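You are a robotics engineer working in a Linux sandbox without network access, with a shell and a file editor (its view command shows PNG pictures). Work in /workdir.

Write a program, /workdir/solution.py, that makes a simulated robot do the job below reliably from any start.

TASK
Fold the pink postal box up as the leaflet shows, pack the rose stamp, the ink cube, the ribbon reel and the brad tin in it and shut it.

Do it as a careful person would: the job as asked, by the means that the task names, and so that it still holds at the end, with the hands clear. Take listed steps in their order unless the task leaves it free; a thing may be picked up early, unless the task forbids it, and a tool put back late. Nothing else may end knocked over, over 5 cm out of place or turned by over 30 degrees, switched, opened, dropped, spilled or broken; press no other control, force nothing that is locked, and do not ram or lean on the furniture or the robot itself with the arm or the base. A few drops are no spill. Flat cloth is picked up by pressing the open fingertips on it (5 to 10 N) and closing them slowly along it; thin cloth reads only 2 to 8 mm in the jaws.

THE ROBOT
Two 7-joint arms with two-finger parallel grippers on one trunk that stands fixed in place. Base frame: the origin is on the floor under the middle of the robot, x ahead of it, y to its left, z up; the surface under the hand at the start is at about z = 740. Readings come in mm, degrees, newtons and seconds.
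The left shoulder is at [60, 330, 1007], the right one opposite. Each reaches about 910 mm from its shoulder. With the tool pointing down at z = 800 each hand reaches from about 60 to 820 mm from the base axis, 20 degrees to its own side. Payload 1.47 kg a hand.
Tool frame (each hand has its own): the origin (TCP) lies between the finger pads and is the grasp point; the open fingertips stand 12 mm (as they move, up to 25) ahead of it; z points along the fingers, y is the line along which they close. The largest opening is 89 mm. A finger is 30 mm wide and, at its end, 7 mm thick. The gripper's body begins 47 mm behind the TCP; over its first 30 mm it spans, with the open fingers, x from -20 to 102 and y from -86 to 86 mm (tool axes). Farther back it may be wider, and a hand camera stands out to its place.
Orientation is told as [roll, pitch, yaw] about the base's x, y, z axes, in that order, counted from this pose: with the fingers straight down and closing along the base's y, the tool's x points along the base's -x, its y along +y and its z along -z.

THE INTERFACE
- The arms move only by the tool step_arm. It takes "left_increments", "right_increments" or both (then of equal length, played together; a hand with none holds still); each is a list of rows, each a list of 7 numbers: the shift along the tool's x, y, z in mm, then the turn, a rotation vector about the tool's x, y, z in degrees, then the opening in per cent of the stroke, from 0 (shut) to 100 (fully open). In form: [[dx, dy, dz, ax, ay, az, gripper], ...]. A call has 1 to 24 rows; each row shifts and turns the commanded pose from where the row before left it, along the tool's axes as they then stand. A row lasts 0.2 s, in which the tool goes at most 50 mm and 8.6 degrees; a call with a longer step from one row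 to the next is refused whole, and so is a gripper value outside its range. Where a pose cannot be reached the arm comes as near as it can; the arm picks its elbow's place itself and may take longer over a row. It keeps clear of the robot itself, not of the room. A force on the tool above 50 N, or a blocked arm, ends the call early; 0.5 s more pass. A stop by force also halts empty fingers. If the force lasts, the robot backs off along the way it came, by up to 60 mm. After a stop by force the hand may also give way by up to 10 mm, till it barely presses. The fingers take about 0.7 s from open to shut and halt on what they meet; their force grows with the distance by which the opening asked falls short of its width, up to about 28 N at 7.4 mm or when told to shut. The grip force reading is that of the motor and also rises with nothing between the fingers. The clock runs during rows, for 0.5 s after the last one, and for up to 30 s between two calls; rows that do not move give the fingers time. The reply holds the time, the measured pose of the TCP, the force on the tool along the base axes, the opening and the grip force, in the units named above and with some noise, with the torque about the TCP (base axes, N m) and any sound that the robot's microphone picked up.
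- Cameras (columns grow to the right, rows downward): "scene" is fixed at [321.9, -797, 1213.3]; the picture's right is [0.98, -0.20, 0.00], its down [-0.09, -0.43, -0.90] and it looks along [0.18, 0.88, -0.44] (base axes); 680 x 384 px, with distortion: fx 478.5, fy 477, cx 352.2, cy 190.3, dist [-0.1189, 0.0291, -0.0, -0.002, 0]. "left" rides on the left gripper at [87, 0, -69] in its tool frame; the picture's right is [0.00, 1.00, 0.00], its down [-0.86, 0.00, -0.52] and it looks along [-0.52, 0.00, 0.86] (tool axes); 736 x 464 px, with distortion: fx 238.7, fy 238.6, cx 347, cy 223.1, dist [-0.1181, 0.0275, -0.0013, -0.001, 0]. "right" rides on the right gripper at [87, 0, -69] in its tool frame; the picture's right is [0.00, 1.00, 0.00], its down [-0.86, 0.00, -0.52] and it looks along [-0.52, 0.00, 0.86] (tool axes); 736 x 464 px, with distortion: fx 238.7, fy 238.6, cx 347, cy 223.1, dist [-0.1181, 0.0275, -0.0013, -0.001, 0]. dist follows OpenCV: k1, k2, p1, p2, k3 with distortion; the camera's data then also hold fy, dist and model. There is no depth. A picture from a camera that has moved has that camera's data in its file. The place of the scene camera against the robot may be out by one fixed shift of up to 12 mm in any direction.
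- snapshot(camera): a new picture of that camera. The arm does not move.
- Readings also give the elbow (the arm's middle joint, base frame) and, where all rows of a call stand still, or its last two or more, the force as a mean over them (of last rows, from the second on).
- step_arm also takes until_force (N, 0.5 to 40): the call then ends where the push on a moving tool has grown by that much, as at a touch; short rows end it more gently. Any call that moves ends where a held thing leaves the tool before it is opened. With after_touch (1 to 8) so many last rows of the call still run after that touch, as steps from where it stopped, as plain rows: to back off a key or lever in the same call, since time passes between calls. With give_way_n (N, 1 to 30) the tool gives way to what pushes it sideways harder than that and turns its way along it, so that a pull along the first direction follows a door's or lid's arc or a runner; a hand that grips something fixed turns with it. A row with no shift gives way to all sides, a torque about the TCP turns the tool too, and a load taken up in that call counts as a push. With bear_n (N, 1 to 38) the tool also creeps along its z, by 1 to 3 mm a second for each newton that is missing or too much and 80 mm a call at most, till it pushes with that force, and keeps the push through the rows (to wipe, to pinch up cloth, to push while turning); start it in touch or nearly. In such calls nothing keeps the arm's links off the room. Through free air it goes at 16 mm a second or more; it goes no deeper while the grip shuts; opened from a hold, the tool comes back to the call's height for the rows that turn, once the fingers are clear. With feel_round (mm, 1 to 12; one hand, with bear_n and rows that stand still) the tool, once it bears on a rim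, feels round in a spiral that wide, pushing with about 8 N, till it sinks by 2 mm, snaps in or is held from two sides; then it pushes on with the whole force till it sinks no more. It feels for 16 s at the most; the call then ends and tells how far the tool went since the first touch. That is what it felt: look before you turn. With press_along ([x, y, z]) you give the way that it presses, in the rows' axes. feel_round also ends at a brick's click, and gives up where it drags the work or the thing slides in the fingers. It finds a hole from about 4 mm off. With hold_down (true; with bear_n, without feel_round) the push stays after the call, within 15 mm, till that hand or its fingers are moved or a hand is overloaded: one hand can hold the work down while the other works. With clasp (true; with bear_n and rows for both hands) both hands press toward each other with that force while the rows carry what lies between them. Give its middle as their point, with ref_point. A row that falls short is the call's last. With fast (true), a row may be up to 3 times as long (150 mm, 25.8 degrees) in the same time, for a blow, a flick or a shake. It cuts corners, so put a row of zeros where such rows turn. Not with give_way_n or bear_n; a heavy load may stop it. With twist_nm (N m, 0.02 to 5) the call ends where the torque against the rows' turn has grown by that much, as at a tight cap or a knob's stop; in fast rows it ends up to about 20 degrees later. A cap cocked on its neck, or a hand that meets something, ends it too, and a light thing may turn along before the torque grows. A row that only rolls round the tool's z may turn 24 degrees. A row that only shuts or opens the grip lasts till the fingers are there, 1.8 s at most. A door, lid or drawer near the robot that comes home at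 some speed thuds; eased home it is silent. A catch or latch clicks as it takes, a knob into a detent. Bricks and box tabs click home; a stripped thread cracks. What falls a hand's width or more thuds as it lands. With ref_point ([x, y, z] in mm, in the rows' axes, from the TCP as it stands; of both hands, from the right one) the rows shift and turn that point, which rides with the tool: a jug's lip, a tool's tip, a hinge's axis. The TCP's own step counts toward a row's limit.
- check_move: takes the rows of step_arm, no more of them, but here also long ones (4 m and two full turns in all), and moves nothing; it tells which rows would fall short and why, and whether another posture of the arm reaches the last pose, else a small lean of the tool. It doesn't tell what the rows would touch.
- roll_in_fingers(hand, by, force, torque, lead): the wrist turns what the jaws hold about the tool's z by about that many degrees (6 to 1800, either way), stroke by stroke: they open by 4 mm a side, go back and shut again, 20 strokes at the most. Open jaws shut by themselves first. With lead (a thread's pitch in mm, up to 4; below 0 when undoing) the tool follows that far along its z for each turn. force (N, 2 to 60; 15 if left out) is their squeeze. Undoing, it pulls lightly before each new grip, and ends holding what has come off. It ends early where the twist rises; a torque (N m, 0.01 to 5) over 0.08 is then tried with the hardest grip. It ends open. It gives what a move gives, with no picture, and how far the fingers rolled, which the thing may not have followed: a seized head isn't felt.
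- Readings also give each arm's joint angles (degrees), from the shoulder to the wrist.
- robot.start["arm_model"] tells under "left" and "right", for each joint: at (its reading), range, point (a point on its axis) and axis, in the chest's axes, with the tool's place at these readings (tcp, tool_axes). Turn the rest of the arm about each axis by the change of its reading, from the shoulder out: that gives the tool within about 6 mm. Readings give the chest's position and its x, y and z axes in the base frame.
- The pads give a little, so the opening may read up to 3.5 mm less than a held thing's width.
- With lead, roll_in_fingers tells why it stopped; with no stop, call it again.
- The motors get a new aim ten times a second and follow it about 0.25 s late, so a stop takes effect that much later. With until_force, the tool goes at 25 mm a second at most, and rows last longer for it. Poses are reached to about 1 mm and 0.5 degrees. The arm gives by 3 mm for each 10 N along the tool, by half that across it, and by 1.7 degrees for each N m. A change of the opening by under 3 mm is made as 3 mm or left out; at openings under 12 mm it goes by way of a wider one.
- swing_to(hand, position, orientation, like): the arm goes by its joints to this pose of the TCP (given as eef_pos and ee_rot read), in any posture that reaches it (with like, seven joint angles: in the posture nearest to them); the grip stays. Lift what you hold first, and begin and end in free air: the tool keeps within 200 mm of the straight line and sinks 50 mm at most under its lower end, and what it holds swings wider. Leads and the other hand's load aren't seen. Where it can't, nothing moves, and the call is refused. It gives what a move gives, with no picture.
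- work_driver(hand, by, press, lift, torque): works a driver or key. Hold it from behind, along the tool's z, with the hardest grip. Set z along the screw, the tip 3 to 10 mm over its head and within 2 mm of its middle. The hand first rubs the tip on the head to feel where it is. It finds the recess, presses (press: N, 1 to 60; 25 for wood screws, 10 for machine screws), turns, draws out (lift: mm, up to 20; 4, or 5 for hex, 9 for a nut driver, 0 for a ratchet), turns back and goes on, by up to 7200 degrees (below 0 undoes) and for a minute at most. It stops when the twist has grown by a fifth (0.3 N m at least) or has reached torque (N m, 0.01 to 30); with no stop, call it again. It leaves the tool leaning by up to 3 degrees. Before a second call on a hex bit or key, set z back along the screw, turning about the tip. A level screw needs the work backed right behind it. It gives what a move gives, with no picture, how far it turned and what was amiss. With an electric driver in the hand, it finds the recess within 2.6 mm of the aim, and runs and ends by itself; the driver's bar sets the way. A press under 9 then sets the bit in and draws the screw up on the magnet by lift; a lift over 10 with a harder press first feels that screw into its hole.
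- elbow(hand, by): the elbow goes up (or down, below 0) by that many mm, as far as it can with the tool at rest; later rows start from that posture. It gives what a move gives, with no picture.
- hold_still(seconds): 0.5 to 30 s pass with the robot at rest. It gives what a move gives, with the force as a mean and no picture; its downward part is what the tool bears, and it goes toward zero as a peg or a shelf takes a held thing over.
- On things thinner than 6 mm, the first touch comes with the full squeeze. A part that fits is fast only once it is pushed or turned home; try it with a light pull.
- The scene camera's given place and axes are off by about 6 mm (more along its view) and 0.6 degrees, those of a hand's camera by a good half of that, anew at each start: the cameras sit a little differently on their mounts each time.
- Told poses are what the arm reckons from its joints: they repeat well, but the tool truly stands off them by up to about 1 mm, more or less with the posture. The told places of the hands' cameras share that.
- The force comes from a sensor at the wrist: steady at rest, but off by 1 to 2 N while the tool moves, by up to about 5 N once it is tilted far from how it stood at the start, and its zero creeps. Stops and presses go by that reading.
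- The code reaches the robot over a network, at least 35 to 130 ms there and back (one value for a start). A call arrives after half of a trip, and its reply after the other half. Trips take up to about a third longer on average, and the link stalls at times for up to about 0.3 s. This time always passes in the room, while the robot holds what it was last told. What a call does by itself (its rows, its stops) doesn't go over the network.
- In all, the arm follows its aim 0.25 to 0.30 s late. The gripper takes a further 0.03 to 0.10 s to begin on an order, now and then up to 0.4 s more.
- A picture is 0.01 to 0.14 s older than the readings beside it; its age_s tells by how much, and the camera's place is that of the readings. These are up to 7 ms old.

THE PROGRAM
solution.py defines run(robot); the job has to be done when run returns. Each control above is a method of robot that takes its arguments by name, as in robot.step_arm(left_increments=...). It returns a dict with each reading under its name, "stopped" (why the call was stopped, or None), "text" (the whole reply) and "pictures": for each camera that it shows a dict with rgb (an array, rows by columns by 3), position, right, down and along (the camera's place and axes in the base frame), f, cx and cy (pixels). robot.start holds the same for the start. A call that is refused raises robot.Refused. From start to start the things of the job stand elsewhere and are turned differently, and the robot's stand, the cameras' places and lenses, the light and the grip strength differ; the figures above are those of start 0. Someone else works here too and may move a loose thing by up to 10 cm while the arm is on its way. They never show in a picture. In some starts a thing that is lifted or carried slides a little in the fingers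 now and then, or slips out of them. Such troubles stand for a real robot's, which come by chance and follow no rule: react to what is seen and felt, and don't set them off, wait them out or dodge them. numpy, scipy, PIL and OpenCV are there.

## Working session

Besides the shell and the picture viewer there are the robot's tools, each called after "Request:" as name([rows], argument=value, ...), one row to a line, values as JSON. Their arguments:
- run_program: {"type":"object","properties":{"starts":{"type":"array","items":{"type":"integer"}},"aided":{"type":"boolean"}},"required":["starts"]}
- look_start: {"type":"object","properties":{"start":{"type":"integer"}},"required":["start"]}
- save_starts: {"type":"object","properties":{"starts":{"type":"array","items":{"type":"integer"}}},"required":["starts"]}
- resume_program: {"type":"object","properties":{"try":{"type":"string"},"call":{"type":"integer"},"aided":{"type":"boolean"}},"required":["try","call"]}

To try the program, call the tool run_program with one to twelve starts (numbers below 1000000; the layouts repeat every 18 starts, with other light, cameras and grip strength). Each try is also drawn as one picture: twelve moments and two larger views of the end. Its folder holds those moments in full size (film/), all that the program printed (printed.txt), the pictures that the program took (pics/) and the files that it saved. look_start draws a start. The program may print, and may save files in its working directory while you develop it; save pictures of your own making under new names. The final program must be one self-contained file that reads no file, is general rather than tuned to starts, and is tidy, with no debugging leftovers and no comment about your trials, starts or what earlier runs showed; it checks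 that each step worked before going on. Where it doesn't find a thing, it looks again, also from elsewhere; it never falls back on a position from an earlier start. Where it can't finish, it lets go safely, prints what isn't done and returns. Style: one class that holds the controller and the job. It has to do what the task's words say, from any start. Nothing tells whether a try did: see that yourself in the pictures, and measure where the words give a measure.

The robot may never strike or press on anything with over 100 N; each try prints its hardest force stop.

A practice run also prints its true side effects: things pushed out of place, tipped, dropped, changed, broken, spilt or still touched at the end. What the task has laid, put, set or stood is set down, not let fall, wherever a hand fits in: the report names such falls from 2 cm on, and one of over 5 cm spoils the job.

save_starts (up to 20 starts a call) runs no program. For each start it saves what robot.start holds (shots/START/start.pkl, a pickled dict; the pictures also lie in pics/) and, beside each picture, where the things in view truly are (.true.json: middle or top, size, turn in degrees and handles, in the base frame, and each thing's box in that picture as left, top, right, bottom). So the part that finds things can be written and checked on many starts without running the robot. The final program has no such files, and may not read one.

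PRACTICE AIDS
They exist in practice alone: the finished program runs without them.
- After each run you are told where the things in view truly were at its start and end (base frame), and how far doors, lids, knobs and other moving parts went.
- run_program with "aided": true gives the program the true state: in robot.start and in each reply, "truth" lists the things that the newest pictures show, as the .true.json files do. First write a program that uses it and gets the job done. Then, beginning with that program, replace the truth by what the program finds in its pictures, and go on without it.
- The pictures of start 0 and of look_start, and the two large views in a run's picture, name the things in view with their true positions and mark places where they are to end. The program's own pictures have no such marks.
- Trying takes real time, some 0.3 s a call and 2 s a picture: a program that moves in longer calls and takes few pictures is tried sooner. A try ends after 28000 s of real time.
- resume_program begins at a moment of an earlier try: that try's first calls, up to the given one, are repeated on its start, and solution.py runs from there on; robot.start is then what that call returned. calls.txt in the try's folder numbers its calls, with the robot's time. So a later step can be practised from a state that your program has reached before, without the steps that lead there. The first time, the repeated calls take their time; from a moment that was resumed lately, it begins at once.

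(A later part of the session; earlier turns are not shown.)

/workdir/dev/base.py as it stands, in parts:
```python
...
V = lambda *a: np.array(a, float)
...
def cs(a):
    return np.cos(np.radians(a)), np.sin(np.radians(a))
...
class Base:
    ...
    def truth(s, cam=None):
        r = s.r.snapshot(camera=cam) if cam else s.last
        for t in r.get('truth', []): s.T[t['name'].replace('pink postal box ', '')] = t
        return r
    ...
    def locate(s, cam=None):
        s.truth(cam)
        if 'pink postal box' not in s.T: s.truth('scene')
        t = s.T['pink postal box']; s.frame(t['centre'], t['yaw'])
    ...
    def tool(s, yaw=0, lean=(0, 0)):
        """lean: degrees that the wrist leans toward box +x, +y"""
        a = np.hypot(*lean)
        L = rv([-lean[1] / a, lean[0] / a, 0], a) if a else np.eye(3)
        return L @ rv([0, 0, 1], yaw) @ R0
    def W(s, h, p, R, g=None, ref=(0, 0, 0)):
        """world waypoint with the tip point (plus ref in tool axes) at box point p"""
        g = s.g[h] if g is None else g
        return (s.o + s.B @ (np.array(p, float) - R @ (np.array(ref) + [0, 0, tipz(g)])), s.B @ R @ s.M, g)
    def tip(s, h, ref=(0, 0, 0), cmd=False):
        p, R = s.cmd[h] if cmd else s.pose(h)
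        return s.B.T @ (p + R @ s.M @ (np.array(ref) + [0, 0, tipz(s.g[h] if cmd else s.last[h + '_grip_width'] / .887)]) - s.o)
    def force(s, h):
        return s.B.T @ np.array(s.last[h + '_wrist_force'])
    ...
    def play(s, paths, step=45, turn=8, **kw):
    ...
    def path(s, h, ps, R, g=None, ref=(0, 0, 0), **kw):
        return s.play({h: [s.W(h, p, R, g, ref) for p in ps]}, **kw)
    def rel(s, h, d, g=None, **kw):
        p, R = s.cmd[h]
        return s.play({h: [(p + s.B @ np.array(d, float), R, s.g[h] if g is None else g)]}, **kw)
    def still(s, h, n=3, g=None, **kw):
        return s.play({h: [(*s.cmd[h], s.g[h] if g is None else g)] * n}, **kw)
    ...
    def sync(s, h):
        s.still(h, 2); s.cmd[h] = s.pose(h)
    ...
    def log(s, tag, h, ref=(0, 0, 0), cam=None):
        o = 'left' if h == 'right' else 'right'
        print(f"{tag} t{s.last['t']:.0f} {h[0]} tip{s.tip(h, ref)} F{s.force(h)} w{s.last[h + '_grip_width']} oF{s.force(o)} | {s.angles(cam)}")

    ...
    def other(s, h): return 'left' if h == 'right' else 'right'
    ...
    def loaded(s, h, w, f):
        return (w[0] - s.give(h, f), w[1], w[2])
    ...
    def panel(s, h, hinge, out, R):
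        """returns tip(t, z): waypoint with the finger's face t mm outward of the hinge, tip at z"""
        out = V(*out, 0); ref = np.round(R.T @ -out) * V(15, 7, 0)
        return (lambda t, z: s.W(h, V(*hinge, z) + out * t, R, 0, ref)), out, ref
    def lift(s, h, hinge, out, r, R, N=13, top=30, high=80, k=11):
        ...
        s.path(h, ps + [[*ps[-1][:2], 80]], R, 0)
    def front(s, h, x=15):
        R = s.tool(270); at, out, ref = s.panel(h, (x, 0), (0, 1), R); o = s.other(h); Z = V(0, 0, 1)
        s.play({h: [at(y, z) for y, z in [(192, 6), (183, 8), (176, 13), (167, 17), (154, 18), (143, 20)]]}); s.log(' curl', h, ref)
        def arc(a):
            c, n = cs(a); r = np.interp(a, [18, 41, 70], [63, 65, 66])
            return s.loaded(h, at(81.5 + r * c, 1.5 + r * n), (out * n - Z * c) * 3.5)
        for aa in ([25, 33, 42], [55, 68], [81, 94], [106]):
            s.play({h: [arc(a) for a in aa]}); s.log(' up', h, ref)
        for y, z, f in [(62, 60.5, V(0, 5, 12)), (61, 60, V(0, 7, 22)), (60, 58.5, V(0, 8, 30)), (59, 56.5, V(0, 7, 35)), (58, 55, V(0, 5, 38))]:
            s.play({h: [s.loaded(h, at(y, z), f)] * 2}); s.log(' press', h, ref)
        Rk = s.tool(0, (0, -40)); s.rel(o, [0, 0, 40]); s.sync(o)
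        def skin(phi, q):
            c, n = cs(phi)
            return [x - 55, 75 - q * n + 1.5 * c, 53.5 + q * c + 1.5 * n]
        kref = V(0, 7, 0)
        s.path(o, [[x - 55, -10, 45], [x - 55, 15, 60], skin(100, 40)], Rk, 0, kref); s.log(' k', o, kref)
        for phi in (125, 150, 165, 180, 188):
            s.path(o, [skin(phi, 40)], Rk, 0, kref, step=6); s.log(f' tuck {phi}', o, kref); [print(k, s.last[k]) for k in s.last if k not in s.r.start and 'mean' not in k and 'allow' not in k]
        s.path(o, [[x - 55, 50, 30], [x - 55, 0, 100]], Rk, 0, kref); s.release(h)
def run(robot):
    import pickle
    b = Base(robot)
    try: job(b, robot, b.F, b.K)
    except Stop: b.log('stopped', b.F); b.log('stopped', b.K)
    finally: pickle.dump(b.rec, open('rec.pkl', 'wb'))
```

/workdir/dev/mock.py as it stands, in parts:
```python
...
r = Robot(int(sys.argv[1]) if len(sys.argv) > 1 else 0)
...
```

Request:
resume_program(try="033_start0", call=66, aided=true)

```text
start 0: the program ran to its end; ended at 155 s after 17 calls; force stops 0; side effects: none; picture: runs/034_start0/film.png
truly, at the start (base frame, mm): pink postal box middle [439.0, -4.0, 741.0], turned -164.0 degrees; rose stamp middle [595.0, 272.0, 750.0], turned 115.0 degrees; pink postal box inside top [440.0, -6.0, 743.0], turned -164.0 degrees; ink cube middle [636.0, 68.0, 750.0], turned -111.0 degrees; ribbon reel middle [673.0, -29.0, 750.0], turned 141.0 degrees; brad tin middle [655.0, -295.0, 750.0], turned -135.0 degrees; pink postal box back wall middle [469.0, -107.0, 741.0], turned to -0.0 degrees (shut 90.0, open 0.0); pink postal box right back ear middle [366.0, -137.0, 741.0], turned to 0.0 degrees (shut 90.0, open 0.0); pink postal box lid middle [498.0, -205.0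, 741.0], turned to 0.0 degrees (shut 90.0, open 0.0); pink postal box right lid wing middle [406.0, -235.0, 741.0], turned to 0.0 degrees (shut 90.0, open 0.0); pink postal box inner wall middle [393.0, 154.0, 741.0], turned to -0.0 degrees (shut 90.0, open 0.0); pink postal box left back ear middle [572.0, -77.0, 741.0], turned to 0.0 degrees (shut 90.0, open 0.0); pink postal box right side middle [336.0, -34.0, 741.0], turned to -0.0 degrees (shut 90.0, open 0.0); pink postal box wall top middle [401.0, 126.0, 741.0], turned to -0.0 degrees (shut 90.0, open 0.0); pink postal box left front ear middle [511.0, 129.0, 741.0], turned to -0.0 degrees (shut 90.0, open 0.0); pink postal box left lid wing middle [592.0, -181.0, 741.0], turned to 0.0 degrees (shut 90.0, open 0.0)
truly, at the end (base frame, mm): pink postal box middle [425.0, -4.0, 741.0], turned -169.0 degrees; rose stamp middle [595.0, 272.0, 750.0], turned 115.0 degrees; pink postal box inside top [426.0, -5.0, 743.0], turned -169.0 degrees; ink cube middle [636.0, 68.0, 750.0], turned -111.0 degrees; ribbon reel middle [673.0, -29.0, 750.0], turned 141.0 degrees; brad tin middle [655.0, -295.0, 750.0], turned -135.0 degrees; pink postal box inner wall middle [408.0, 84.0, 802.0], turned to 41.9 degrees (shut 90.0, open 0.0); pink postal box right back ear middle [387.0, -91.0, 769.0], turned to 89.3 degrees (shut 90.0, open 0.0); pink postal box wall top middle [403.0, 106.0, 786.0], turned to 52.8 degrees (shut 90.0, open 0.0); pink postal box right side middle [343.0, -20.0, 767.0], turned to 85.0 degrees (shut 90.0, open 0.0); pink postal box left front ear middle [464.0, 86.0, 771.0], turned to 86.5 degrees (shut 90.0, open 0.0); pink postal box front wall middle [406.0, 92.0, 762.0], turned to 52.8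 degrees (shut 90.0, open 0.0); pink postal box left back ear middle [496.0, -69.0, 771.0], turned to 90.2 degrees (shut 90.0, open 0.0); pink postal box right front ear middle [356.0, 64.0, 769.0], turned to 87.6 degrees (shut 90.0, open 0.0); pink postal box back wall middle [447.0, -109.0, 742.0], turned to 0.0 degrees (shut 90.0, open 0.0); pink postal box left side middle [509.0, 13.0, 767.0], turned to 82.3 degrees (shut 90.0, open 0.0)
truly, parts that move: pink postal box back wall turns from 90 (shut) to 0 (open) degrees: -0 at the start, -1.5 to 0.3 on the way, 0 at the end; pink postal box right back ear turns from 90 (shut) to 0 (open) degrees: 0 at the start, 0 to 89.4 on the way, 89.3 at the end; pink postal box lid turns from 90 (shut) to 0 (open) degrees: 0 at the start, -0.4 to 0 on the way, -0 at the end; pink postal box right lid wing turns from 90 (shut) to 0 (open) degrees: 0 at the start, 0 to 0 on the way, 0 at the end; pink postal box inner wall turns from 90 (shut) to 0 (open) degrees: -0 at the start, -0 to 83.9 on the way, 41.9 at the end; pink postal box left back ear turns from 90 (shut) to 0 (open) degrees: 0 at the start, 0 to 90.3 on the way, 90.2 at the end; pink postal box right side turns from 90 (shut) to 0 (open) degrees: -0 at the start, -0 to 89.4 on the way, 85 at the end; pink postal box wall top turns from 90 (shut) to 0 (open) degrees: -0 at the start, -0 to 92.4 on the way, 52.8 at the end
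 k t144 r tip[-35.4  38.9  64.6] F[-0.   0.2  0.3] w0.0 oF[ 0.7  1.9 30.6] | fw=92 iw=36 lfe=106 ls=83 rfe=110 rs=84 wt=53 box 438,-6,741 -164 t0
 tuck 100 t146 r tip[-35.2  40.8  55.8] F[-0.2  4.4 16.8] w0.0 oF[ 1.5  1.9 31.4] | fw=92 iw=58 lfe=104 ls=84 rfe=108 rs=84 wt=41 box 438,-6,741 -164 t0
 tuck 125 t147 r tip[-35.1  44.6  49.6] F[-7.4 -9.8 33.8] w0.0 oF[ 0.9  6.1 34.4] | fw=91 iw=84 lfe=100 ls=84 rfe=103 rs=85 wt=26 box 438,-6,741 -164 t0
 tuck 150 t148 r tip[-36.8  58.   26.3] F[ 0.8 -1.5  0.7] w0.0 oF[ 2.9 -0.6 24. ] | fw=88 iw=60 lfe=89 ls=89 rfe=89 rs=89 wt=86 box 438,-6,742 -164 t0
 tuck 165 t150 r tip[-37.8  66.2  23.3] F[-0.2 -2.5 -0.2] w0.0 oF[ 3.  -0.7 23.1] | bw=-2 fw=89 iw=69 lfe=90 ls=89 rfe=90 rs=89 wt=92 box 438,-5,744 -164 t2
 tuck 175 t151 r tip[-38.1  69.9  22.7] F[-2.7 -7.6  1.8] w0.0 oF[ 2.7  1.5 24.3] | bw=-1 fw=89 iw=69 lfe=90 ls=89 rfe=90 rs=89 wt=92 box 435,-4,743 -166 t1
 tuck 182 t152 r tip[-38.2  73.4  22.4] F[-3.6 -9.7  2.2] w0.0 oF[ 2.7  4.  25.7] | fw=89 iw=69 lfe=90 ls=89 rfe=90 rs=89 wt=92 box 432,-2,742 -168 t0
 tuck 186 t153 r tip[-38.   75.9  22.6] F[ -2.5 -10.9  -0.7] w0.0 oF[ 2.8  6.4 26.9] | fw=89 iw=69 lfe=90 ls=89 rfe=90 rs=89 wt=92 box 430,0,741 -169 t0
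END t155 l tip[ 10.4  78.1 117.9] F[-0.6 -0.4  0.1] w0.0 oF[0.1 0.2 0.1] | fw=53 iw=42 lfe=86 ls=82 rfe=88 rs=85 wt=53 box 425,-4,741 -169 t0
```

```bash
cd /workdir
for s in 0 5 17; do echo == $s; tail -22 runs/029_start$s/printed.txt | cut -c1-190; done; ls runs/029_start0; grep -n "def front" -A22 runs/029_start0/*.py | head -40
```

```text
== 0
EAR t109 l tip[-112.1   58.8   79.5] F[-0.1  0.3  0.5] w0.0 oF[ 0.1  0.9 33.7] | lbe=90 lfe=86 ls=82 rbe=89 rfe=88 rs=85 box 438,-5,741 -164 t0
 edge z-0.2 t51.3 z-0.2 [-1.2  9.1  8.9]
 lift t118 l tip[ -0.3 165.3  40.1] F[-3.1 11.6 11.1] w0.0 oF[-0.1 -4.6 32.1] | iw=45 lbe=90 lfe=86 ls=82 rbe=89 rfe=88 rs=85 wt=10 box 438,-5,741 -164 t0
FRONT t119 l tip[ -0.4 200.5   5.9] F[0.2 0.3 0.1] w0.0 oF[ 0.4 -0.6 33.3] | iw=17 lbe=90 lfe=86 ls=82 rbe=89 rfe=88 rs=85 box 438,-5,741 -164 t0
 up t122 l tip[-0.7 83.9 87. ] F[-0.2  1.5  0.4] w0.0 oF[-1.1 -4.9 34.7] | fw=57 iw=59 lbe=90 lfe=86 ls=82 rbe=89 rfe=88 rs=85 wt=8 box 439,-8,741 -165 t0
 roll 45 t123 l tip[ 0.1 53.2 86.1] F[-0.7  1.3  1.8] w0.0 oF[-1.3 -4.7 35.1] | fw=73 iw=62 lbe=90 lfe=86 ls=82 rbe=89 rfe=88 rs=85 wt=9 box 439,-8,741 -165 t0
 roll 75 t124 l tip[-0.5 43.5 69.8] F[0.2 0.9 2.3] w0.0 oF[-0.5 -4.4 34.7] | fw=74 iw=80 lbe=90 lfe=86 ls=82 rbe=89 rfe=88 rs=85 wt=12 box 439,-8,741 -165 t0
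 open t125 l tip[-0.  72.2 70.1] F[-0.2  0.2  2.6] w45.6 oF[-0.4 -4.6 34.8] | fw=76 iw=80 lbe=90 lfe=87 ls=82 rbe=89 rfe=88 rs=85 wt=11 box 439,-8,741 -165 t0
 roll 95 t127 l tip[-0.2 70.8 57.5] F[0.2 0.4 2.7] w48.4 oF[-0.9 -4.3 34.9] | fw=77 iw=94 lbe=90 lfe=87 ls=82 rbe=89 rfe=88 rs=85 wt=11 box 439,-8,741 -165 t0
 roll 115 t128 l tip[-0.  68.2 47.6] F[-0.2 -2.   5. ] w43.1 oF[-0.9 -4.5 35. ] | fw=80 iw=105 lbe=90 lfe=88 ls=86 rbe=89 rfe=88 rs=86 wt=10 box 439,-8,741 -165 t0
 roll 135 t129 l tip[-0.1 69.1 37. ] F[ 0.9 -0.5  4.1] w31.6 oF[-0.7 -4.6 34.7] | fw=87 iw=123 lbe=90 lfe=89 ls=88 rbe=89 rfe=89 rs=88 wt=10 box 439,-8,741 -165 t0
 roll 155 t130 l tip[ 0.2 70.  30.7] F[-0.7 -4.   7.8] w21.1 oF[-0.7 -4.4 34.8] | fw=90 iw=135 lbe=90 lfe=90 ls=88 rbe=89 rfe=90 rs=88 wt=14 box 439,-8,741 -165 t0
 near t131 l tip[ 0.2 71.1 28.5] F[-3.4 -0.1 16.7] w18.3 oF[-0.2 -4.3 34.3] | fw=90 iw=132 lbe=90 lfe=90 ls=88 rbe=89 rfe=90 rs=88 wt=23 box 439,-8,741 -165 t0
 shut t132 l tip[ 0.1 73.1 25.7] F[-1.5 -2.8 14.1] w14.3 oF[-0.1 -4.1 34.3] | fw=90 iw=128 lbe=90 lfe=90 ls=89 rbe=89 rfe=90 rs=89 wt=38 box 439,-8,741 -165 t0
['left_mean force', 'right_mean force', "left joints allow a turn about the tool's z of"] t: 132.1
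left_eef_pos: [417.8, 65.3, 790.7]
left_ee_rot: [-0.2, -0.4, 15.7]
left_wrist_force: [-0.7, -3.1, 14.1]
left_mean force: [-0.99, -3.57, 15.2]
left_moment: [0.05, 0.01, -0.1]
left_grip_width: 
END t135 l tip[  0.3  77.8 108.5] F[-0.2  0.4  0.5] w35.3 oF[-0.1 -3.7 34.4] | fw=50 iw=74 lbe=90 lfe=86 ls=82 rbe=89 rfe=88 rs=85 wt=18 box 439,-8,741 -164 t0
== 5
EAR t113 l tip[-112.4   58.7   79.2] F[ 0.4  0.4 -0.9] w0.0 oF[ 1.1  2.2 31.3] | lbe=89 lfe=87 ls=85 rbe=92 rfe=89 rs=89 box 453,8,741 -178 t0
 edge z-0.2 t51.3 z-0.1 [1.2 7.1 3.4]
 lift t122 l tip[ -0.2 164.8  40.8] F[-0.3 10.   8.9] w0.0 oF[ 1.1 -4.  33. ] | iw=43 lbe=89 lfe=87 ls=85 rbe=92 rfe=89 rs=89 wt=12 box 453,8,741 -178 t0
FRONT t124 l tip[ -0.  201.    6.2] F[ 0.2 -0.   0. ] w0.0 oF[-1.3 -1.  34.7] | iw=16 lbe=89 lfe=87 ls=85 rbe=92 rs=89 box 453,8,741 -178 t0
 up t126 l tip[-0.7 82.4 87.5] F[ 0.1 -0.3 -0.1] w0.0 oF[-1.6 -3.2 35.6] | fw=7 iw=38 lbe=89 lfe=87 ls=85 rbe=92 rfe=89 rs=89 box 454,6,741 -178 t0
 roll 45 t127 l tip[-0.3 52.9 86.4] F[0.4 0.1 0.5] w0.0 oF[-1.2 -2.5 34.7] | fw=7 iw=38 lbe=89 lfe=87 ls=85 rbe=92 rfe=89 rs=89 box 454,6,741 -178 t0
 roll 75 t128 l tip[-0.8 42.7 69.6] F[0.  0.  0.1] w0.0 oF[-1.7 -3.1 35.2] | fw=7 iw=38 lbe=89 lfe=87 ls=85 rbe=92 rfe=89 rs=89 box 454,6,741 -178 t0
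 open t130 l tip[-0.2 73.1 69.6] F[ 0.1 -0.4  0. ] w45.6 oF[-1.6 -3.3 35.3] | fw=7 iw=38 lbe=89 lfe=87 ls=85 rbe=92 rfe=89 rs=89 box 454,7,741 -178 t0
 roll 95 t131 l tip[-0.4 69.9 57.1] F[-0.  -0.3  0.4] w48.4 oF[-1.8 -3.2 35.6] | fw=7 iw=38 lbe=89 lfe=87 ls=85 rbe=92 rfe=89 rs=89 box 454,7,741 -178 t0
 roll 115 t132 l tip[-0.8 70.  45.9] F[ 0.1 -0.1  0.1] w42.3 oF[-1.6 -2.8 35.1] | fw=7 iw=38 lbe=89 lfe=87 ls=85 rbe=92 rfe=89 rs=89 box 454,7,741 -178 t0
 roll 135 t133 l tip[-0.1 70.2 35.5] F[ 0.3 -0.1  0.2] w31.6 oF[-1.6 -2.9 35.1] | fw=7 iw=38 lbe=89 lfe=87 ls=85 rbe=92 rfe=89 rs=89 box 454,7,741 -178 t0
 roll 155 t134 l tip[-0.6 73.4 27.2] F[0. 0. 0.] w20.4 oF[-1.5 -2.9 35.1] | fw=7 iw=38 lbe=89 lfe=87 ls=85 rbe=92 rfe=89 rs=89 box 454,7,741 -178 t0
 near t136 l tip[-0.  74.1 20.9] F[0.2 0.1 0.2] w15.7 oF[-1.6 -2.9 35.3] | fw=7 iw=38 lbe=89 lfe=87 ls=85 rbe=92 rfe=89 rs=89 box 454,7,741 -178 t0
 shut t137 l tip[ 0.  77.4 19.4] F[ 0.2 -0.1  0.2] w0.0 oF[-1.5 -2.8 35.1] | fw=7 iw=38 lbe=89 lfe=87 ls=85 rbe=92 rfe=89 rs=89 box 454,7,741 -178 t0
['left_mean force', 'right_mean force', "left joints allow a turn about the tool's z of"] t: 136.9
left_eef_pos: [450.2, 85.4, 783.9]
left_ee_rot: [-0.1, -0.3, 1.9]
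left_wrist_force: [0.2, -0.1, 0.2]
left_mean force: [0.25, -0.07, 0.04]
left_moment: [0.03, 0.03, -0.01]
left_grip_width: 0.0
END t140 l tip[ -0.1  77.1 110.3] F[ 0.   0.1 -0.3] w36.1 oF[-1.5 -2.9 35.3] | fw=7 iw=38 lbe=89 lfe=87 ls=85 rbe=92 rfe=89 rs=89 box 454,7,741 -178 t0
== 17
EAR t113 l tip[-112.2   59.2   78.8] F[-0.  -0.2 -0.1] w0.0 oF[ 0.4  1.  32.8] | lbe=91 lfe=88 ls=87 rbe=91 rfe=89 rs=92 box 414,24,741 -171 t0
 edge z-0.4 t51.7 z-0.1 [-0.6  9.1 10.1]
 lift t123 l tip[  0.9 165.2  40.8] F[-0.1 10.2  9. ] w0.0 oF[ 1.7 -3.8 31.9] | iw=43 lbe=91 lfe=88 ls=87 rbe=91 rfe=89 rs=92 wt=12 box 414,24,741 -171 t0
FRONT t124 l tip[  0.3 201.    6. ] F[ 0.3  0.4 -0.1] w0.0 oF[-1.3 -1.2 36.3] | iw=17 lbe=91 lfe=88 ls=87 rbe=91 rfe=89 rs=92 box 414,24,741 -171 t0
 up t127 l tip[-0.8 83.3 87.5] F[0.4 1.7 1. ] w0.0 oF[-2.8 -6.7 37.9] | fw=58 iw=56 lbe=91 lfe=88 ls=87 rbe=91 rfe=89 rs=92 wt=9 box 415,21,741 -171 t0
 roll 45 t128 l tip[-0.2 53.2 86.1] F[-0.5  1.1  1.8] w0.0 oF[-2.3 -6.3 37.5] | fw=73 iw=61 lbe=91 lfe=88 ls=87 rbe=91 rfe=89 rs=92 wt=10 box 415,21,741 -171 t0
 roll 75 t129 l tip[-0.2 43.  70.4] F[0.3 0.6 2.5] w0.0 oF[-2.4 -6.1 37.6] | fw=74 iw=78 lbe=91 lfe=88 ls=87 rbe=91 rfe=89 rs=92 wt=13 box 415,21,741 -171 t0
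 open t130 l tip[-0.1 72.6 69.9] F[-0.2  0.5  2. ] w44.8 oF[-2.1 -5.8 36.9] | fw=75 iw=80 lbe=91 lfe=88 ls=87 rbe=91 rfe=89 rs=92 wt=12 box 415,21,741 -171 t0
 roll 95 t132 l tip[-0.2 70.6 57.2] F[0.  0.3 2. ] w47.7 oF[-2.4 -6.3 37.6] | fw=77 iw=94 lbe=91 lfe=88 ls=87 rbe=91 rfe=89 rs=92 wt=12 box 415,21,741 -171 t0
 roll 115 t133 l tip[-0.2 70.3 46.8] F[0.7 0.5 3.1] w42.9 oF[-2.2 -6.3 37.6] | fw=78 iw=107 lbe=91 lfe=88 ls=87 rbe=91 rfe=89 rs=92 wt=11 box 415,21,741 -171 t0
 roll 135 t134 l tip[-0.4 69.3 36.1] F[ 0.6 -1.   2.9] w31.4 oF[-2.2 -5.9 37.7] | fw=86 iw=124 lbe=91 lfe=89 ls=89 rbe=91 rfe=90 rs=92 wt=11 box 415,21,741 -171 t0
 roll 155 t135 l tip[-0.1 70.5 29.2] F[-0.  -2.8  5. ] w20.8 oF[-2.1 -5.8 37.7] | fw=90 iw=138 lbe=91 lfe=90 ls=90 rbe=91 rfe=90 rs=92 wt=12 box 415,21,741 -171 t0
 near t136 l tip[ 0.1 71.2 27.5] F[-4.8 -0.8 16. ] w17.9 oF[-1.7 -5.5 37.1] | fw=90 iw=136 lbe=91 lfe=90 ls=90 rbe=91 rfe=90 rs=92 wt=21 box 415,21,741 -171 t0
 shut t137 l tip[ 0.  72.8 25.1] F[-3.6 -2.6 15.4] w14.7 oF[-1.7 -5.4 37. ] | fw=91 iw=132 lbe=91 lfe=90 ls=90 rbe=91 rfe=90 rs=92 wt=34 box 415,21,741 -171 t0
['left_mean force', 'right_mean force', "left joints allow a turn about the tool's z of"] t: 137.3
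left_eef_pos: [402.6, 95.9, 790.1]
left_ee_rot: [-0.1, -0.1, 8.7]
left_wrist_force: [-3.2, -3.1, 15.4]
left_mean force: [-3.52, -3.2, 16.67]
left_moment: [0.03, 0.14, 0.03]
left_grip_width: 1
END t141 l tip[  0.   77.2 109.5] F[ 0.6 -0.3  0.1] w35.2 oF[-0.8 -3.9 37.1] | fw=50 iw=75 lbe=91 lfe=88 ls=87 rbe=91 rfe=89 rs=92 wt=18 box 415,21,741 -171 t0
calls.txt
film
film.png
pics
printed.txt
rec.pkl
solution.py
184:    def front(s, h):
185-        R = s.tool(0); at, out, ref = s.panel(h, (0, 81.5), (0, 1), R)
186-        s.play({h: [at(y - 81.5, z) for y, z in [(191, 5), (182, 11), (177, 18), (172, 25), (165, 33), (152, 43), (135, 54), (115, 64), (98, 76), (84, 88)]]}); s.log(' up', h, ref)
187-        def grip(y_in, z, gap):
188-            return s.W(h, [0, y_in + gap / 2, z], R, gap / .887)
189-        def skin(phi, q):
190-            c, n = cs(phi)
191-            return 80 - q * n + 1.5 * c, 59 + q * c + 1.5 * n
192-        for phis in ([25, 45], [60, 75]):
193-            s.play({h: [grip(skin(p, 38)[0] + 7, skin(p, 38)[1], 0) for p in phis]}); s.log(f' roll {phis[-1]}', h, ref)
194-        y, z = skin(75, 38)
195-        s.play({h: [grip(y + 7, z, g) for g in (9, 18, 27, 36, 45)]}); s.log(' open', h)
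196-        for phi, q, yo in [(95, 33, 95), (115, 33, 92), (135, 34, 86), (155, 35, 84)]:
197-            y, z = skin(phi, q); s.play({h: [grip(y, z, yo - y)]}, step=6); s.log(f' roll {phi}', h)
198-            if s.force(h)[2] > 22: return
199-        s.play({h: [grip(68, 22, 15)]}, step=3); s.log(' near', h)
200-        s.play({h: [s.W(h, [0, 78, 20], R, 0)] * 3}); s.log(' shut', h); print([k for k in s.last if k not in s.r.start], s.last['text'][:200])
201-def run(robot):
202-    import pickle
203-    b = Base(robot)
204-    try: job(b, robot, b.F, b.K)
205-    finally: pickle.dump(b.rec, open('rec.pkl', 'wb'))
206-def job(b, robot, F, K):
```

```bash
cd /workdir && python3 - <<'EOF'
import re
s=open('dev/base.py').read()
a=s.index("    def front(s, h, x=15):"); b=s.index("def run(robot):")
new='''    def news(s):
        return ' '.join(f'{k}={s.last[k]}' for k in s.last if k not in s.r.start and 'mean' not in k and 'allow' not in k)
    def front(s, h, x=-30):
        R = s.tool(0); at, out, ref = s.panel(h, (x, 0), (0, 1), R); o = s.other(h); Z = V(0, 0, 1)
        s.play({h: [at(y, z) for y, z in [(192, 6), (183, 8), (176, 13), (167, 17), (154, 18), (143, 20)]]}); s.log(' curl', h, ref)
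        def arc(a):
            c, n = cs(a); r = np.interp(a, [18, 41, 70], [63, 65, 68])
            return s.loaded(h, at(81.5 + r * c, 1.5 + r * n), (out * n - Z * c) * 3.5)
        s.play({h: [arc(a) for a in (25, 33, 42, 55, 68, 81)]}); s.log(' up', h, ref)
        R = s.tool(0, (-15, 0))
        def grip(y_in, z, gap):
            return s.W(h, [x, y_in + gap / 2, z + 4], R, gap / .887)
        def skin(phi, q):
            c, n = cs(phi)
            return 80 - q * n + 1.5 * c, 59 + q * c + 1.5 * n
        y, z = skin(75, 38)
        s.play({h: [grip(77, 72, 0), grip(62, 72, 0), grip(y + 7, z, 0)]}); s.log(' over', h, ref)
        s.play({h: [grip(y + 7, z, g) for g in (9, 18, 27, 36, 45)]}); s.log(' open', h)
        for phi, q, yo in [(95, 33, 95), (115, 33, 92), (135, 34, 86), (155, 35, 84)]:
            y, z = skin(phi, q); s.play({h: [grip(y, z, yo - y)]}, step=6); s.log(f' roll {phi}', h)
            if s.force(h)[2] > 22: return
        s.play({h: [grip(67, 24, 16)]}, step=3); s.log(' near', h)
        s.rel(o, [0, 0, 50]); s.sync(o)
        Rk = s.tool(-90, (0, -20))
        s.path(o, [[50, -10, 90]], s.tool(-45, (0, -30)), 0); s.path(o, [[58, 40, 85], [58, 78, 70], [58, 78, 62]], Rk, 0); s.log(' k', o)
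        for z, f, gap in [(58, 8, 15), (56, 16, 13), (55, 22, 11), (54, 26, 9), (54, 30, 0), (54, 36, 0)]:
            s.play({o: [s.loaded(o, s.W(o, [58, 78, z], Rk, 0), Z * f)] * 2, h: [grip(83 - max(gap, 10) + (max(gap, 10) - gap) / 2, z - 35, gap)] * 2}); s.log(f' press {f}', o); print(s.last[h + '_grip_width'], s.news())
        s.truth(h); s.truth(o)
        s.rel(o, [0, -20, 60]); s.log(' k off', h)
        s.still(h, 2, g=35); s.rel(h, [0, 0, 80])
'''
open('dev/base.py','w').write(s[:a]+new+s[b:])
EOF
cat > dev/e.py <<'EOF'
def job(b, robot, F, K):
    b.locate(F); b.mute = ['back ear']
    b.lift(F, (-30, 136), (0, 1), 51.5, b.tool(0), N=10, top=76, k=4)
    b.locate()
    b.front(F)
    b.log('END', F, cam='all')
EOF
cat dev/base.py dev/e.py > solution.py; python3 dev/mock.py 2>&1 | tail -3; sed -n 44,52p runs/029_start17/calls.txt
```

```text
mock ok 31 calls 37 s; last: END t37 l tip[-29.9  78.  102.8] F[-4.1  7.4  6. ] w31.045 o
44 104.9 s step_arm
45 109.5 s hold_still
46 113.3 s step_arm
47 114.3 s step_arm
48 115.7 s step_arm
49 115.8 s snapshot
50 117.6 s step_arm
51 118.9 s step_arm
52 120.1 s step_arm
```

Request:
resume_program(try="029_start17", call=48, aided=true)

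```text
start 17: the program ran to its end; ended at 150 s after 23 calls; force stops 0; side effects: kit box front is still touched; kit box roll is still touched; kit box inner is still touched; picture: runs/035_start17/film.png
truly, at the start (base frame, mm): pink postal box middle [414.0, 24.0, 741.0], turned -171.0 degrees; rose stamp middle [601.0, -68.0, 750.0], turned 28.0 degrees; pink postal box inside top [415.0, 23.0, 743.0], turned -171.0 degrees; ink cube middle [623.0, 87.0, 750.0], turned 8.0 degrees; ribbon reel middle [641.0, -158.0, 750.0], turned 55.0 degrees; brad tin middle [613.0, -347.0, 750.0], turned 116.0 degrees; pink postal box lid flap middle [464.0, -278.0, 741.0], turned to 0.0 degrees (shut 90.0, open 0.0); pink postal box lid middle [448.0, -182.0, 741.0], turned to 0.0 degrees (shut 90.0, open 0.0); pink postal box right lid wing middle [353.0, -201.0, 741.0], turned to 0.0 degrees (shut 90.0, open 0.0); pink postal box front wall middle [397.0, 130.0, 741.0], turned to -0.0 degrees (shut 90.0, open 0.0); pink postal box wall top middle [393.0, 159.0, 741.0], turned to -0.0 degrees (shut 90.0, open 0.0); pink postal box inner wall middle [388.0, 187.0, 741.0], turned to -0.0 degrees (shut 90.0, open 0.0); pink postal box left lid wing middle [544.0, -170.0, 741.0], turned to 0.0 degrees (shut 90.0, open 0.0); pink postal box right front ear middle [292.0, 113.0, 741.0], turned to -0.0 degrees (shut 90.0, open 0.0); pink postal box back wall middle [432.0, -82.0, 741.0], turned to -0.0 degrees (shut 90.0, open 0.0); pink postal box left front ear middle [503.0, 148.0, 741.0], turned to -0.0 degrees (shut 90.0, open 0.0)
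truly, at the end (base frame, mm): pink postal box middle [414.0, 24.0, 742.0], turned -171.0 degrees; rose stamp middle [601.0, -68.0, 750.0], turned 28.0 degrees; pink postal box inside top [414.0, 22.0, 743.0], turned -171.0 degrees; ink cube middle [623.0, 87.0, 750.0], turned 8.0 degrees; ribbon reel middle [641.0, -158.0, 750.0], turned 55.0 degrees; brad tin middle [613.0, -347.0, 750.0], turned 116.0 degrees; pink postal box right front ear middle [351.0, 93.0, 766.0], turned to 89.6 degrees (shut 90.0, open 0.0); pink postal box wall top middle [402.0, 101.0, 794.0], turned to 67.9 degrees (shut 90.0, open 0.0); pink postal box inner wall middle [402.0, 98.0, 770.0], turned to 111.5 degrees (shut 90.0, open 0.0); pink postal box front wall middle [401.0, 105.0, 767.0], turned to 90.0 degrees (shut 90.0, open 0.0); pink postal box left front ear middle [454.0, 110.0, 768.0], turned to 89.6 degrees (shut 90.0, open 0.0); pink postal box left side middle [495.0, 37.0, 767.0], turned to 88.3 degrees (shut 90.0, open 0.0); pink postal box right side middle [334.0, 11.0, 767.0], turned to 91.7 degrees (shut 90.0, open 0.0); pink postal box left back ear middle [480.0, -44.0, 768.0], turned to 90.6 degrees (shut 90.0, open 0.0); pink postal box right back ear middle [375.0, -61.0, 767.0], turned to 91.1 degrees (shut 90.0, open 0.0); pink postal box back wall middle [431.0, -82.0, 742.0], turned to -0.4 degrees (shut 90.0, open 0.0)
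truly, parts that move: pink postal box lid flap turns from 90 (shut) to 0 (open) degrees: 0 at the start, 0 to 0 on the way, 0 at the end; pink postal box lid turns from 90 (shut) to 0 (open) degrees: 0 at the start, -0.3 to 0 on the way, -0.3 at the end; pink postal box right lid wing turns from 90 (shut) to 0 (open) degrees: 0 at the start, 0 to 0 on the way, 0 at the end; pink postal box front wall turns from 90 (shut) to 0 (open) degrees: -0 at the start, -0.2 to 90.5 on the way, 90 at the end; pink postal box wall top turns from 90 (shut) to 0 (open) degrees: -0 at the start, -0 to 68.1 on the way, 67.9 at the end; pink postal box inner wall turns from 90 (shut) to 0 (open) degrees: -0 at the start, -0 to 132.3 on the way, 111.5 at the end; pink postal box left lid wing turns from 90 (shut) to 0 (open) degrees: 0 at the start, 0 to 0 on the way, -0 at the end; pink postal box right front ear turns from 90 (shut) to 0 (open) degrees: -0 at the start, -73 to 154.6 on the way, 89.6 at the end
.5 [-9.2 18.3 23.8]
 lift t123 l tip[-30.2 150.   51.1] F[-0.6  5.4  9.7] w0.0 oF[-0.  -4.8 30.9] | iw=68 lfe=88 ls=87 rfe=89 rs=92 wt=9 box 414,24,741 -171 t0
 curl t126 l tip[-29.5 144.4  19.6] F[1.3 5.7 1.4] w0.0 oF[-0.  -0.2 30. ] | fw=4 iw=78 lfe=88 ls=87 rfe=89 rs=92 wt=13 box 414,24,741 -171 t0
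 up t128 l tip[-29.6  89.9  68.6] F[0.1 2.  0.4] w0.0 oF[ 0.3  0.4 29.5] | fw=68 iw=58 lfe=88 ls=87 rfe=89 rs=92 wt=8 box 414,24,741 -171 t0
 over t130 l tip[-30.3  43.5  74. ] F[0.1 2.  1.6] w0.0 oF[ 0.1  0.1 29.9] | fw=90 iw=64 lfe=90 ls=87 rfe=90 rs=92 wt=10 box 414,24,741 -171 t0
 open t131 l tip[-30.1  73.1  74.5] F[ 1.1 -0.2  2.7] w44.8 oF[-0.  -0.2 29.9] | fw=84 iw=72 lfe=89 ls=87 rfe=90 rs=92 wt=10 box 414,24,741 -171 t0
 roll 95 t132 l tip[-30.4  70.2  61.7] F[ 1.3 -0.5  3. ] w48.0 oF[ 0.1 -0.1 29.9] | fw=86 iw=85 lfe=89 ls=87 rfe=90 rs=92 wt=12 box 414,24,741 -171 t0
 roll 115 t133 l tip[-30.2  70.4  50.1] F[-0.1 -0.3  2.8] w43.2 oF[-0.  -0.2 29.9] | fw=86 iw=102 lfe=89 ls=87 rfe=90 rs=92 wt=12 box 414,24,741 -171 t0
 roll 135 t134 l tip[-29.6  69.7  40.5] F[ 0.5 -0.1  3.1] w31.4 oF[ 0.1  0.1 29.8] | fw=89 iw=120 lfe=90 ls=87 rfe=90 rs=92 wt=11 box 414,24,741 -171 t0
 roll 155 t136 l tip[-29.3  72.2  34.8] F[-0.4 -0.5  8.8] w21.8 oF[ 0.2 -0.  29.9] | fw=90 iw=132 lfe=90 ls=87 rfe=90 rs=92 wt=15 box 414,24,741 -171 t0
 near t137 l tip[-29.6  73.4  32.2] F[-1.7  2.8 14.5] w18.9 oF[-0.2 -0.5 30.1] | fw=90 iw=131 lfe=90 ls=88 rfe=90 rs=92 wt=25 box 414,24,741 -171 t0
 k t144 r tip[57.5 78.3 63.1] F[0.1 0.7 0.5] w0.0 oF[ 0.7 -0.5  5.4] | fw=90 iw=127 lfe=90 ls=88 rfe=90 rs=92 wt=34 box 414,23,741 -171 t0
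 press 8 t146 r tip[57.3 76.4 58.4] F[ 0.4 -0.5  8.4] w0.0 oF[ 0.2 -0.2  5.8] | fw=90 iw=127 lfe=90 ls=88 rfe=90 rs=92 wt=38 box 414,23,742 -171 t0
16.0 
 press 16 t148 r tip[57.3 76.  57.8] F[ 0.2 -1.1 15.9] w0.0 oF[-0.3  0.8  5.1] | fw=90 iw=124 lfe=90 ls=88 rfe=90 rs=92 wt=46 box 414,23,742 -171 t0
14.1 
 press 22 t148 r tip[57.3 75.7 57.3] F[-0.  -0.7 20.8] w0.0 oF[1.4 0.8 3.3] | bw=-1 fw=90 iw=122 lfe=90 ls=89 rfe=90 rs=92 wt=52 box 414,23,742 -171 t0
12.2 
STOP stopped in row 2 (left hand): the held thing left the tool; the commanded pose is now the measured one
stopped t150 l tip[-29.5  78.7  22.6] F[0.4 0.6 0. ] w9.6 oF[-0.3 -0.6  2.3] | fw=90 iw=111 lfe=90 ls=88 rfe=90 rs=92 wt=68 box 414,24,742 -171 t0
stopped t150 r tip[57.4 74.4 56. ] F[-0.3 -0.6  2.3] w0.0 oF[0.4 0.6 0. ] | fw=90 iw=111 lfe=90 ls=88 rfe=90 rs=92 wt=68 box 414,24,742 -171 t0
```

```bash
cd /workdir && head -3 runs/035_start17/printed.txt; tail -4 runs/035_start17/calls.txt; cat > dev/e.py <<'EOF'
def job(b, robot, F, K):
    b.locate(F); b.mute = ['back ear']; s = b; o = K; h = F; Z = V(0, 0, 1)
    Rk = s.tool(-90, (0, -20)); b.g[F] = 9 / .887
    for z, f in [(55.5, 10), (55, 20), (54, 28), (54, 36)]:
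        s.play({o: [s.loaded(o, s.W(o, [58, 76, z], Rk, 0), Z * f)] * 2}); s.log(f' press {f}', o); print(s.last[h + '_grip_width'], s.news())
    s.truth(h); s.truth(o)
    s.rel(o, [0, -20, 60]); s.log(' k off', h); print(s.news())
    s.still(h, 2, g=35); s.log(' open', h); print(s.news()); s.rel(h, [0, 0, 80])
    b.log('END', F, cam='all')
EOF
cat dev/base.py dev/e.py > solution.py; python3 dev/mock.py 2>&1 | tail -3
```

```text
 edge z-0.2 t54.4 z-0.5 [-9.2 18.3 23.8]
 lift t123 l tip[-30.2 150.   51.1] F[-0.6  5.4  9.7] w0.0 oF[-0.  -4.8 30.9] | iw=68 lfe=88 ls=87 rfe=89 rs=92 wt=9 box 414,24,741 -171 t0
 curl t126 l tip[-29.5 144.4  19.6] F[1.3 5.7 1.4] w0.0 oF[-0.  -0.2 30. ] | fw=4 iw=78 lfe=88 ls=87 rfe=89 rs=92 wt=13 box 414,24,741 -171 t0
68 145.9 s step_arm
69 147.5 s step_arm
70 148.5 s step_arm
71 150.0 s step_arm
mock ok 7 calls 8 s; last: END t8 l tip[ 74.3 205.3 381.9] F[ 4.1 -7.4  6. ] w31.045 oF
```

Request:
resume_program(try="035_start17", call=71, aided=true)

```text
start 17: the program ran to its end; ended at 158 s after 13 calls; force stops 0; side effects: kit box front is still touched; kit box inner is still touched; picture: runs/036_start17/film.png
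truly, at the start (base frame, mm): pink postal box middle [414.0, 24.0, 741.0], turned -171.0 degrees; rose stamp middle [601.0, -68.0, 750.0], turned 28.0 degrees; pink postal box inside top [415.0, 23.0, 743.0], turned -171.0 degrees; ink cube middle [623.0, 87.0, 750.0], turned 8.0 degrees; ribbon reel middle [641.0, -158.0, 750.0], turned 55.0 degrees; brad tin middle [613.0, -347.0, 750.0], turned 116.0 degrees; pink postal box lid flap middle [464.0, -278.0, 741.0], turned to 0.0 degrees (shut 90.0, open 0.0); pink postal box lid middle [448.0, -182.0, 741.0], turned to 0.0 degrees (shut 90.0, open 0.0); pink postal box right lid wing middle [353.0, -201.0, 741.0], turned to 0.0 degrees (shut 90.0, open 0.0); pink postal box front wall middle [397.0, 130.0, 741.0], turned to -0.0 degrees (shut 90.0, open 0.0); pink postal box wall top middle [393.0, 159.0, 741.0], turned to -0.0 degrees (shut 90.0, open 0.0); pink postal box inner wall middle [388.0, 187.0, 741.0], turned to -0.0 degrees (shut 90.0, open 0.0); pink postal box left lid wing middle [544.0, -170.0, 741.0], turned to 0.0 degrees (shut 90.0, open 0.0); pink postal box right front ear middle [292.0, 113.0, 741.0], turned to -0.0 degrees (shut 90.0, open 0.0); pink postal box back wall middle [432.0, -82.0, 741.0], turned to -0.0 degrees (shut 90.0, open 0.0); pink postal box left front ear middle [503.0, 148.0, 741.0], turned to -0.0 degrees (shut 90.0, open 0.0)
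truly, at the end (base frame, mm): pink postal box middle [407.0, 39.0, 793.0], turned -171.0 degrees; rose stamp middle [601.0, -68.0, 750.0], turned 28.0 degrees; pink postal box inside top [408.0, 37.0, 794.0], turned -171.0 degrees; ink cube middle [623.0, 87.0, 750.0], turned 8.0 degrees; ribbon reel middle [641.0, -158.0, 750.0], turned 55.0 degrees; brad tin middle [613.0, -347.0, 750.0], turned 116.0 degrees; pink postal box right front ear middle [350.0, 103.0, 838.0], turned to 89.5 degrees (shut 90.0, open 0.0); pink postal box wall top middle [404.0, 112.0, 861.0], turned to 45.8 degrees (shut 90.0, open 0.0); pink postal box inner wall middle [405.0, 94.0, 842.0], turned to 91.7 degrees (shut 90.0, open 0.0); pink postal box front wall middle [400.0, 116.0, 833.0], turned to 85.3 degrees (shut 90.0, open 0.0); pink postal box left side middle [492.0, 48.0, 808.0], turned to 88.3 degrees (shut 90.0, open 0.0); pink postal box right side middle [332.0, 22.0, 828.0], turned to 91.7 degrees (shut 90.0, open 0.0); pink postal box left back ear middle [475.0, -33.0, 798.0], turned to 90.3 degrees (shut 90.0, open 0.0); pink postal box right back ear middle [370.0, -49.0, 809.0], turned to 90.7 degrees (shut 90.0, open 0.0); pink postal box back wall middle [422.0, -66.0, 774.0], turned to 1.9 degrees (shut 90.0, open 0.0); pink postal box lid middle [437.0, -166.0, 762.0], turned to 2.2 degrees (shut 90.0, open 0.0)
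truly, parts that move: pink postal box lid flap turns from 90 (shut) to 0 (open) degrees: 0 at the start, 0 to 0 on the way, 0 at the end; pink postal box lid turns from 90 (shut) to 0 (open) degrees: 0 at the start, 0 to 2.2 on the way, 2.2 at the end; pink postal box right lid wing turns from 90 (shut) to 0 (open) degrees: 0 at the start, 0 to 0 on the way, 0 at the end; pink postal box front wall turns from 90 (shut) to 0 (open) degrees: -0 at the start, -0.2 to 90.5 on the way, 85.3 at the end; pink postal box wall top turns from 90 (shut) to 0 (open) degrees: -0 at the start, -0 to 71.2 on the way, 45.8 at the end; pink postal box inner wall turns from 90 (shut) to 0 (open) degrees: -0 at the start, -0 to 132.3 on the way, 91.7 at the end; pink postal box left lid wing turns from 90 (shut) to 0 (open) degrees: 0 at the start, 0 to 0 on the way, 0 at the end; pink postal box right front ear turns from 90 (shut) to 0 (open) degrees: -0 at the start, -0 to 90.1 on the way, 89.5 at the end
 press 10 t151 r tip[57.1 75.4 55.9] F[-1.8 -3.3 12.3] w0.0 oF[0.9 2.2 0.1] | bw=-1 fw=90 iw=112 lfe=90 ls=88 rfe=90 rs=92 wt=67 box 414,24,743 -171 t1
9.9 
 press 20 t152 r tip[57.3 75.  55.6] F[-1.7 -1.7 18.9] w0.0 oF[ 0.7  2.  -0.1] | fw=90 iw=111 lfe=90 ls=88 rfe=90 rs=92 wt=68 box 414,24,742 -171 t0
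9.6 
 press 28 t153 r tip[57.3 74.8 55.4] F[-1.5 -1.  25.8] w0.0 oF[ 1.2  1.6 -0.4] | fw=90 iw=110 lfe=90 ls=88 rfe=90 rs=92 wt=70 box 414,24,742 -171 t0
9.6 
 press 36 t154 r tip[57.3 74.5 55.3] F[ 0.2  0.4 32. ] w0.0 oF[ 1.3  1.2 -0.4] | fw=90 iw=109 lfe=90 ls=88 rfe=90 rs=92 wt=71 box 414,24,742 -171 t0
9.6 
 k off t156 l tip[-29.5  78.4  22.8] F[0.1 0.5 0.8] w9.6 oF[0.2 0.5 0.2] | fw=90 iw=111 ls=88 rs=92 wt=69 box 414,24,741 -171 t0

 open t157 l tip[-29.5  78.3  23.3] F[ 0.4 -0.3  1.4] w31.7 oF[0.1 0.5 0.3] | fw=88 iw=101 ls=88 rs=92 wt=52 box 413,28,742 -171 t0

END t158 l tip[-29.   79.2 102.7] F[0.5 0.3 0. ] w31.7 oF[0.1 0.6 0.3] | bw=2 fw=85 iw=92 ls=88 lid=2 rfe=90 rs=92 wt=46 box 407,39,793 -171 t13
```

```bash
cd /workdir
ls runs/036_start17/pics; python3 - <<'EOF'
import cv2,glob
f=sorted(glob.glob('/workdir/runs/036_start17/pics/*left.png'))
im=cv2.imread(f[1]); cv2.imwrite('/workdir/pics/a.png',cv2.resize(im[60:400,100:560],None,fx=2.5,fy=2.5,interpolation=cv2.INTER_CUBIC))
EOF
```

```text
095_left.json
095_left.png
101_left.json
101_left.png
102_right.json
102_right.png
106_left.json
106_left.png
107_right.json
107_right.png
108_scene.json
108_scene.png
```

View /workdir/pics/a.png

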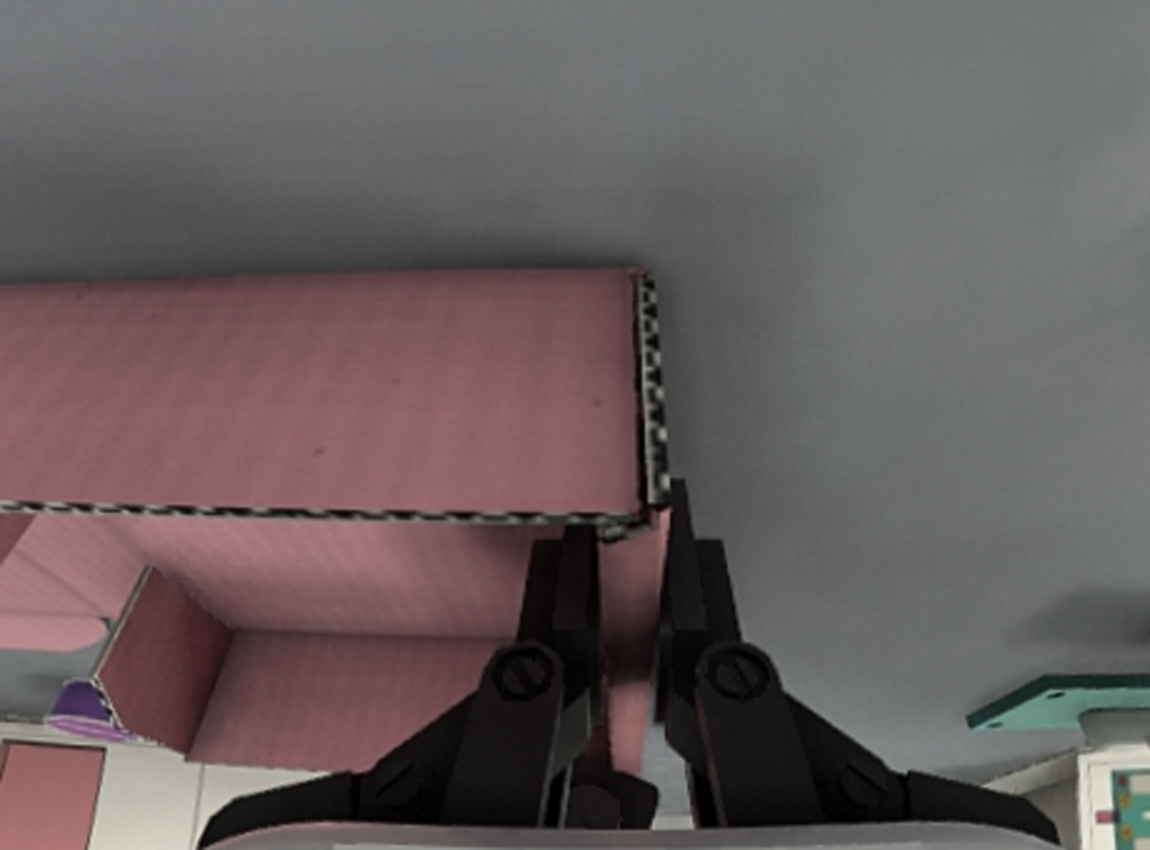

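```bash
cd /workdir && cat > dev/e.py <<'EOF'
def job(b, robot, F, K):
    b.locate(F); b.mute = ['back ear', 'front ear']; s = b; o = K; h = F; Z = V(0, 0, 1)
    Rk = s.tool(-90, (0, -20)); b.g[F] = 9 / .887
    def rep(t): s.log(t, o); print('   ', s.last[h + '_grip_width'], s.last[h + '_finger_force'], s.tip(h), s.news())
    for z, f in [(55, 20), (54, 32)]:
        s.play({o: [s.loaded(o, s.W(o, [58, 76, z], Rk, 0), Z * f)] * 2})
    rep('k')
    for d in (4, 3, 2):
        s.rel(h, [0, 0, -d]); rep('down')
    s.rel(h, [0, 0, 7])
    for w in (13, 10.2, 13.5, 10.5, 0):
        s.still(h, 3, g=w / .887); rep(f'ask {w}')
    s.rel(o, [0, -20, 60]); s.log(' k off', h); print(s.news())
    s.still(h, 2, g=45); s.log(' open', h); print(s.news())
    b.log('END', F, cam='all')
EOF
cat dev/base.py dev/e.py > solution.py
```

```text
(no output)
```

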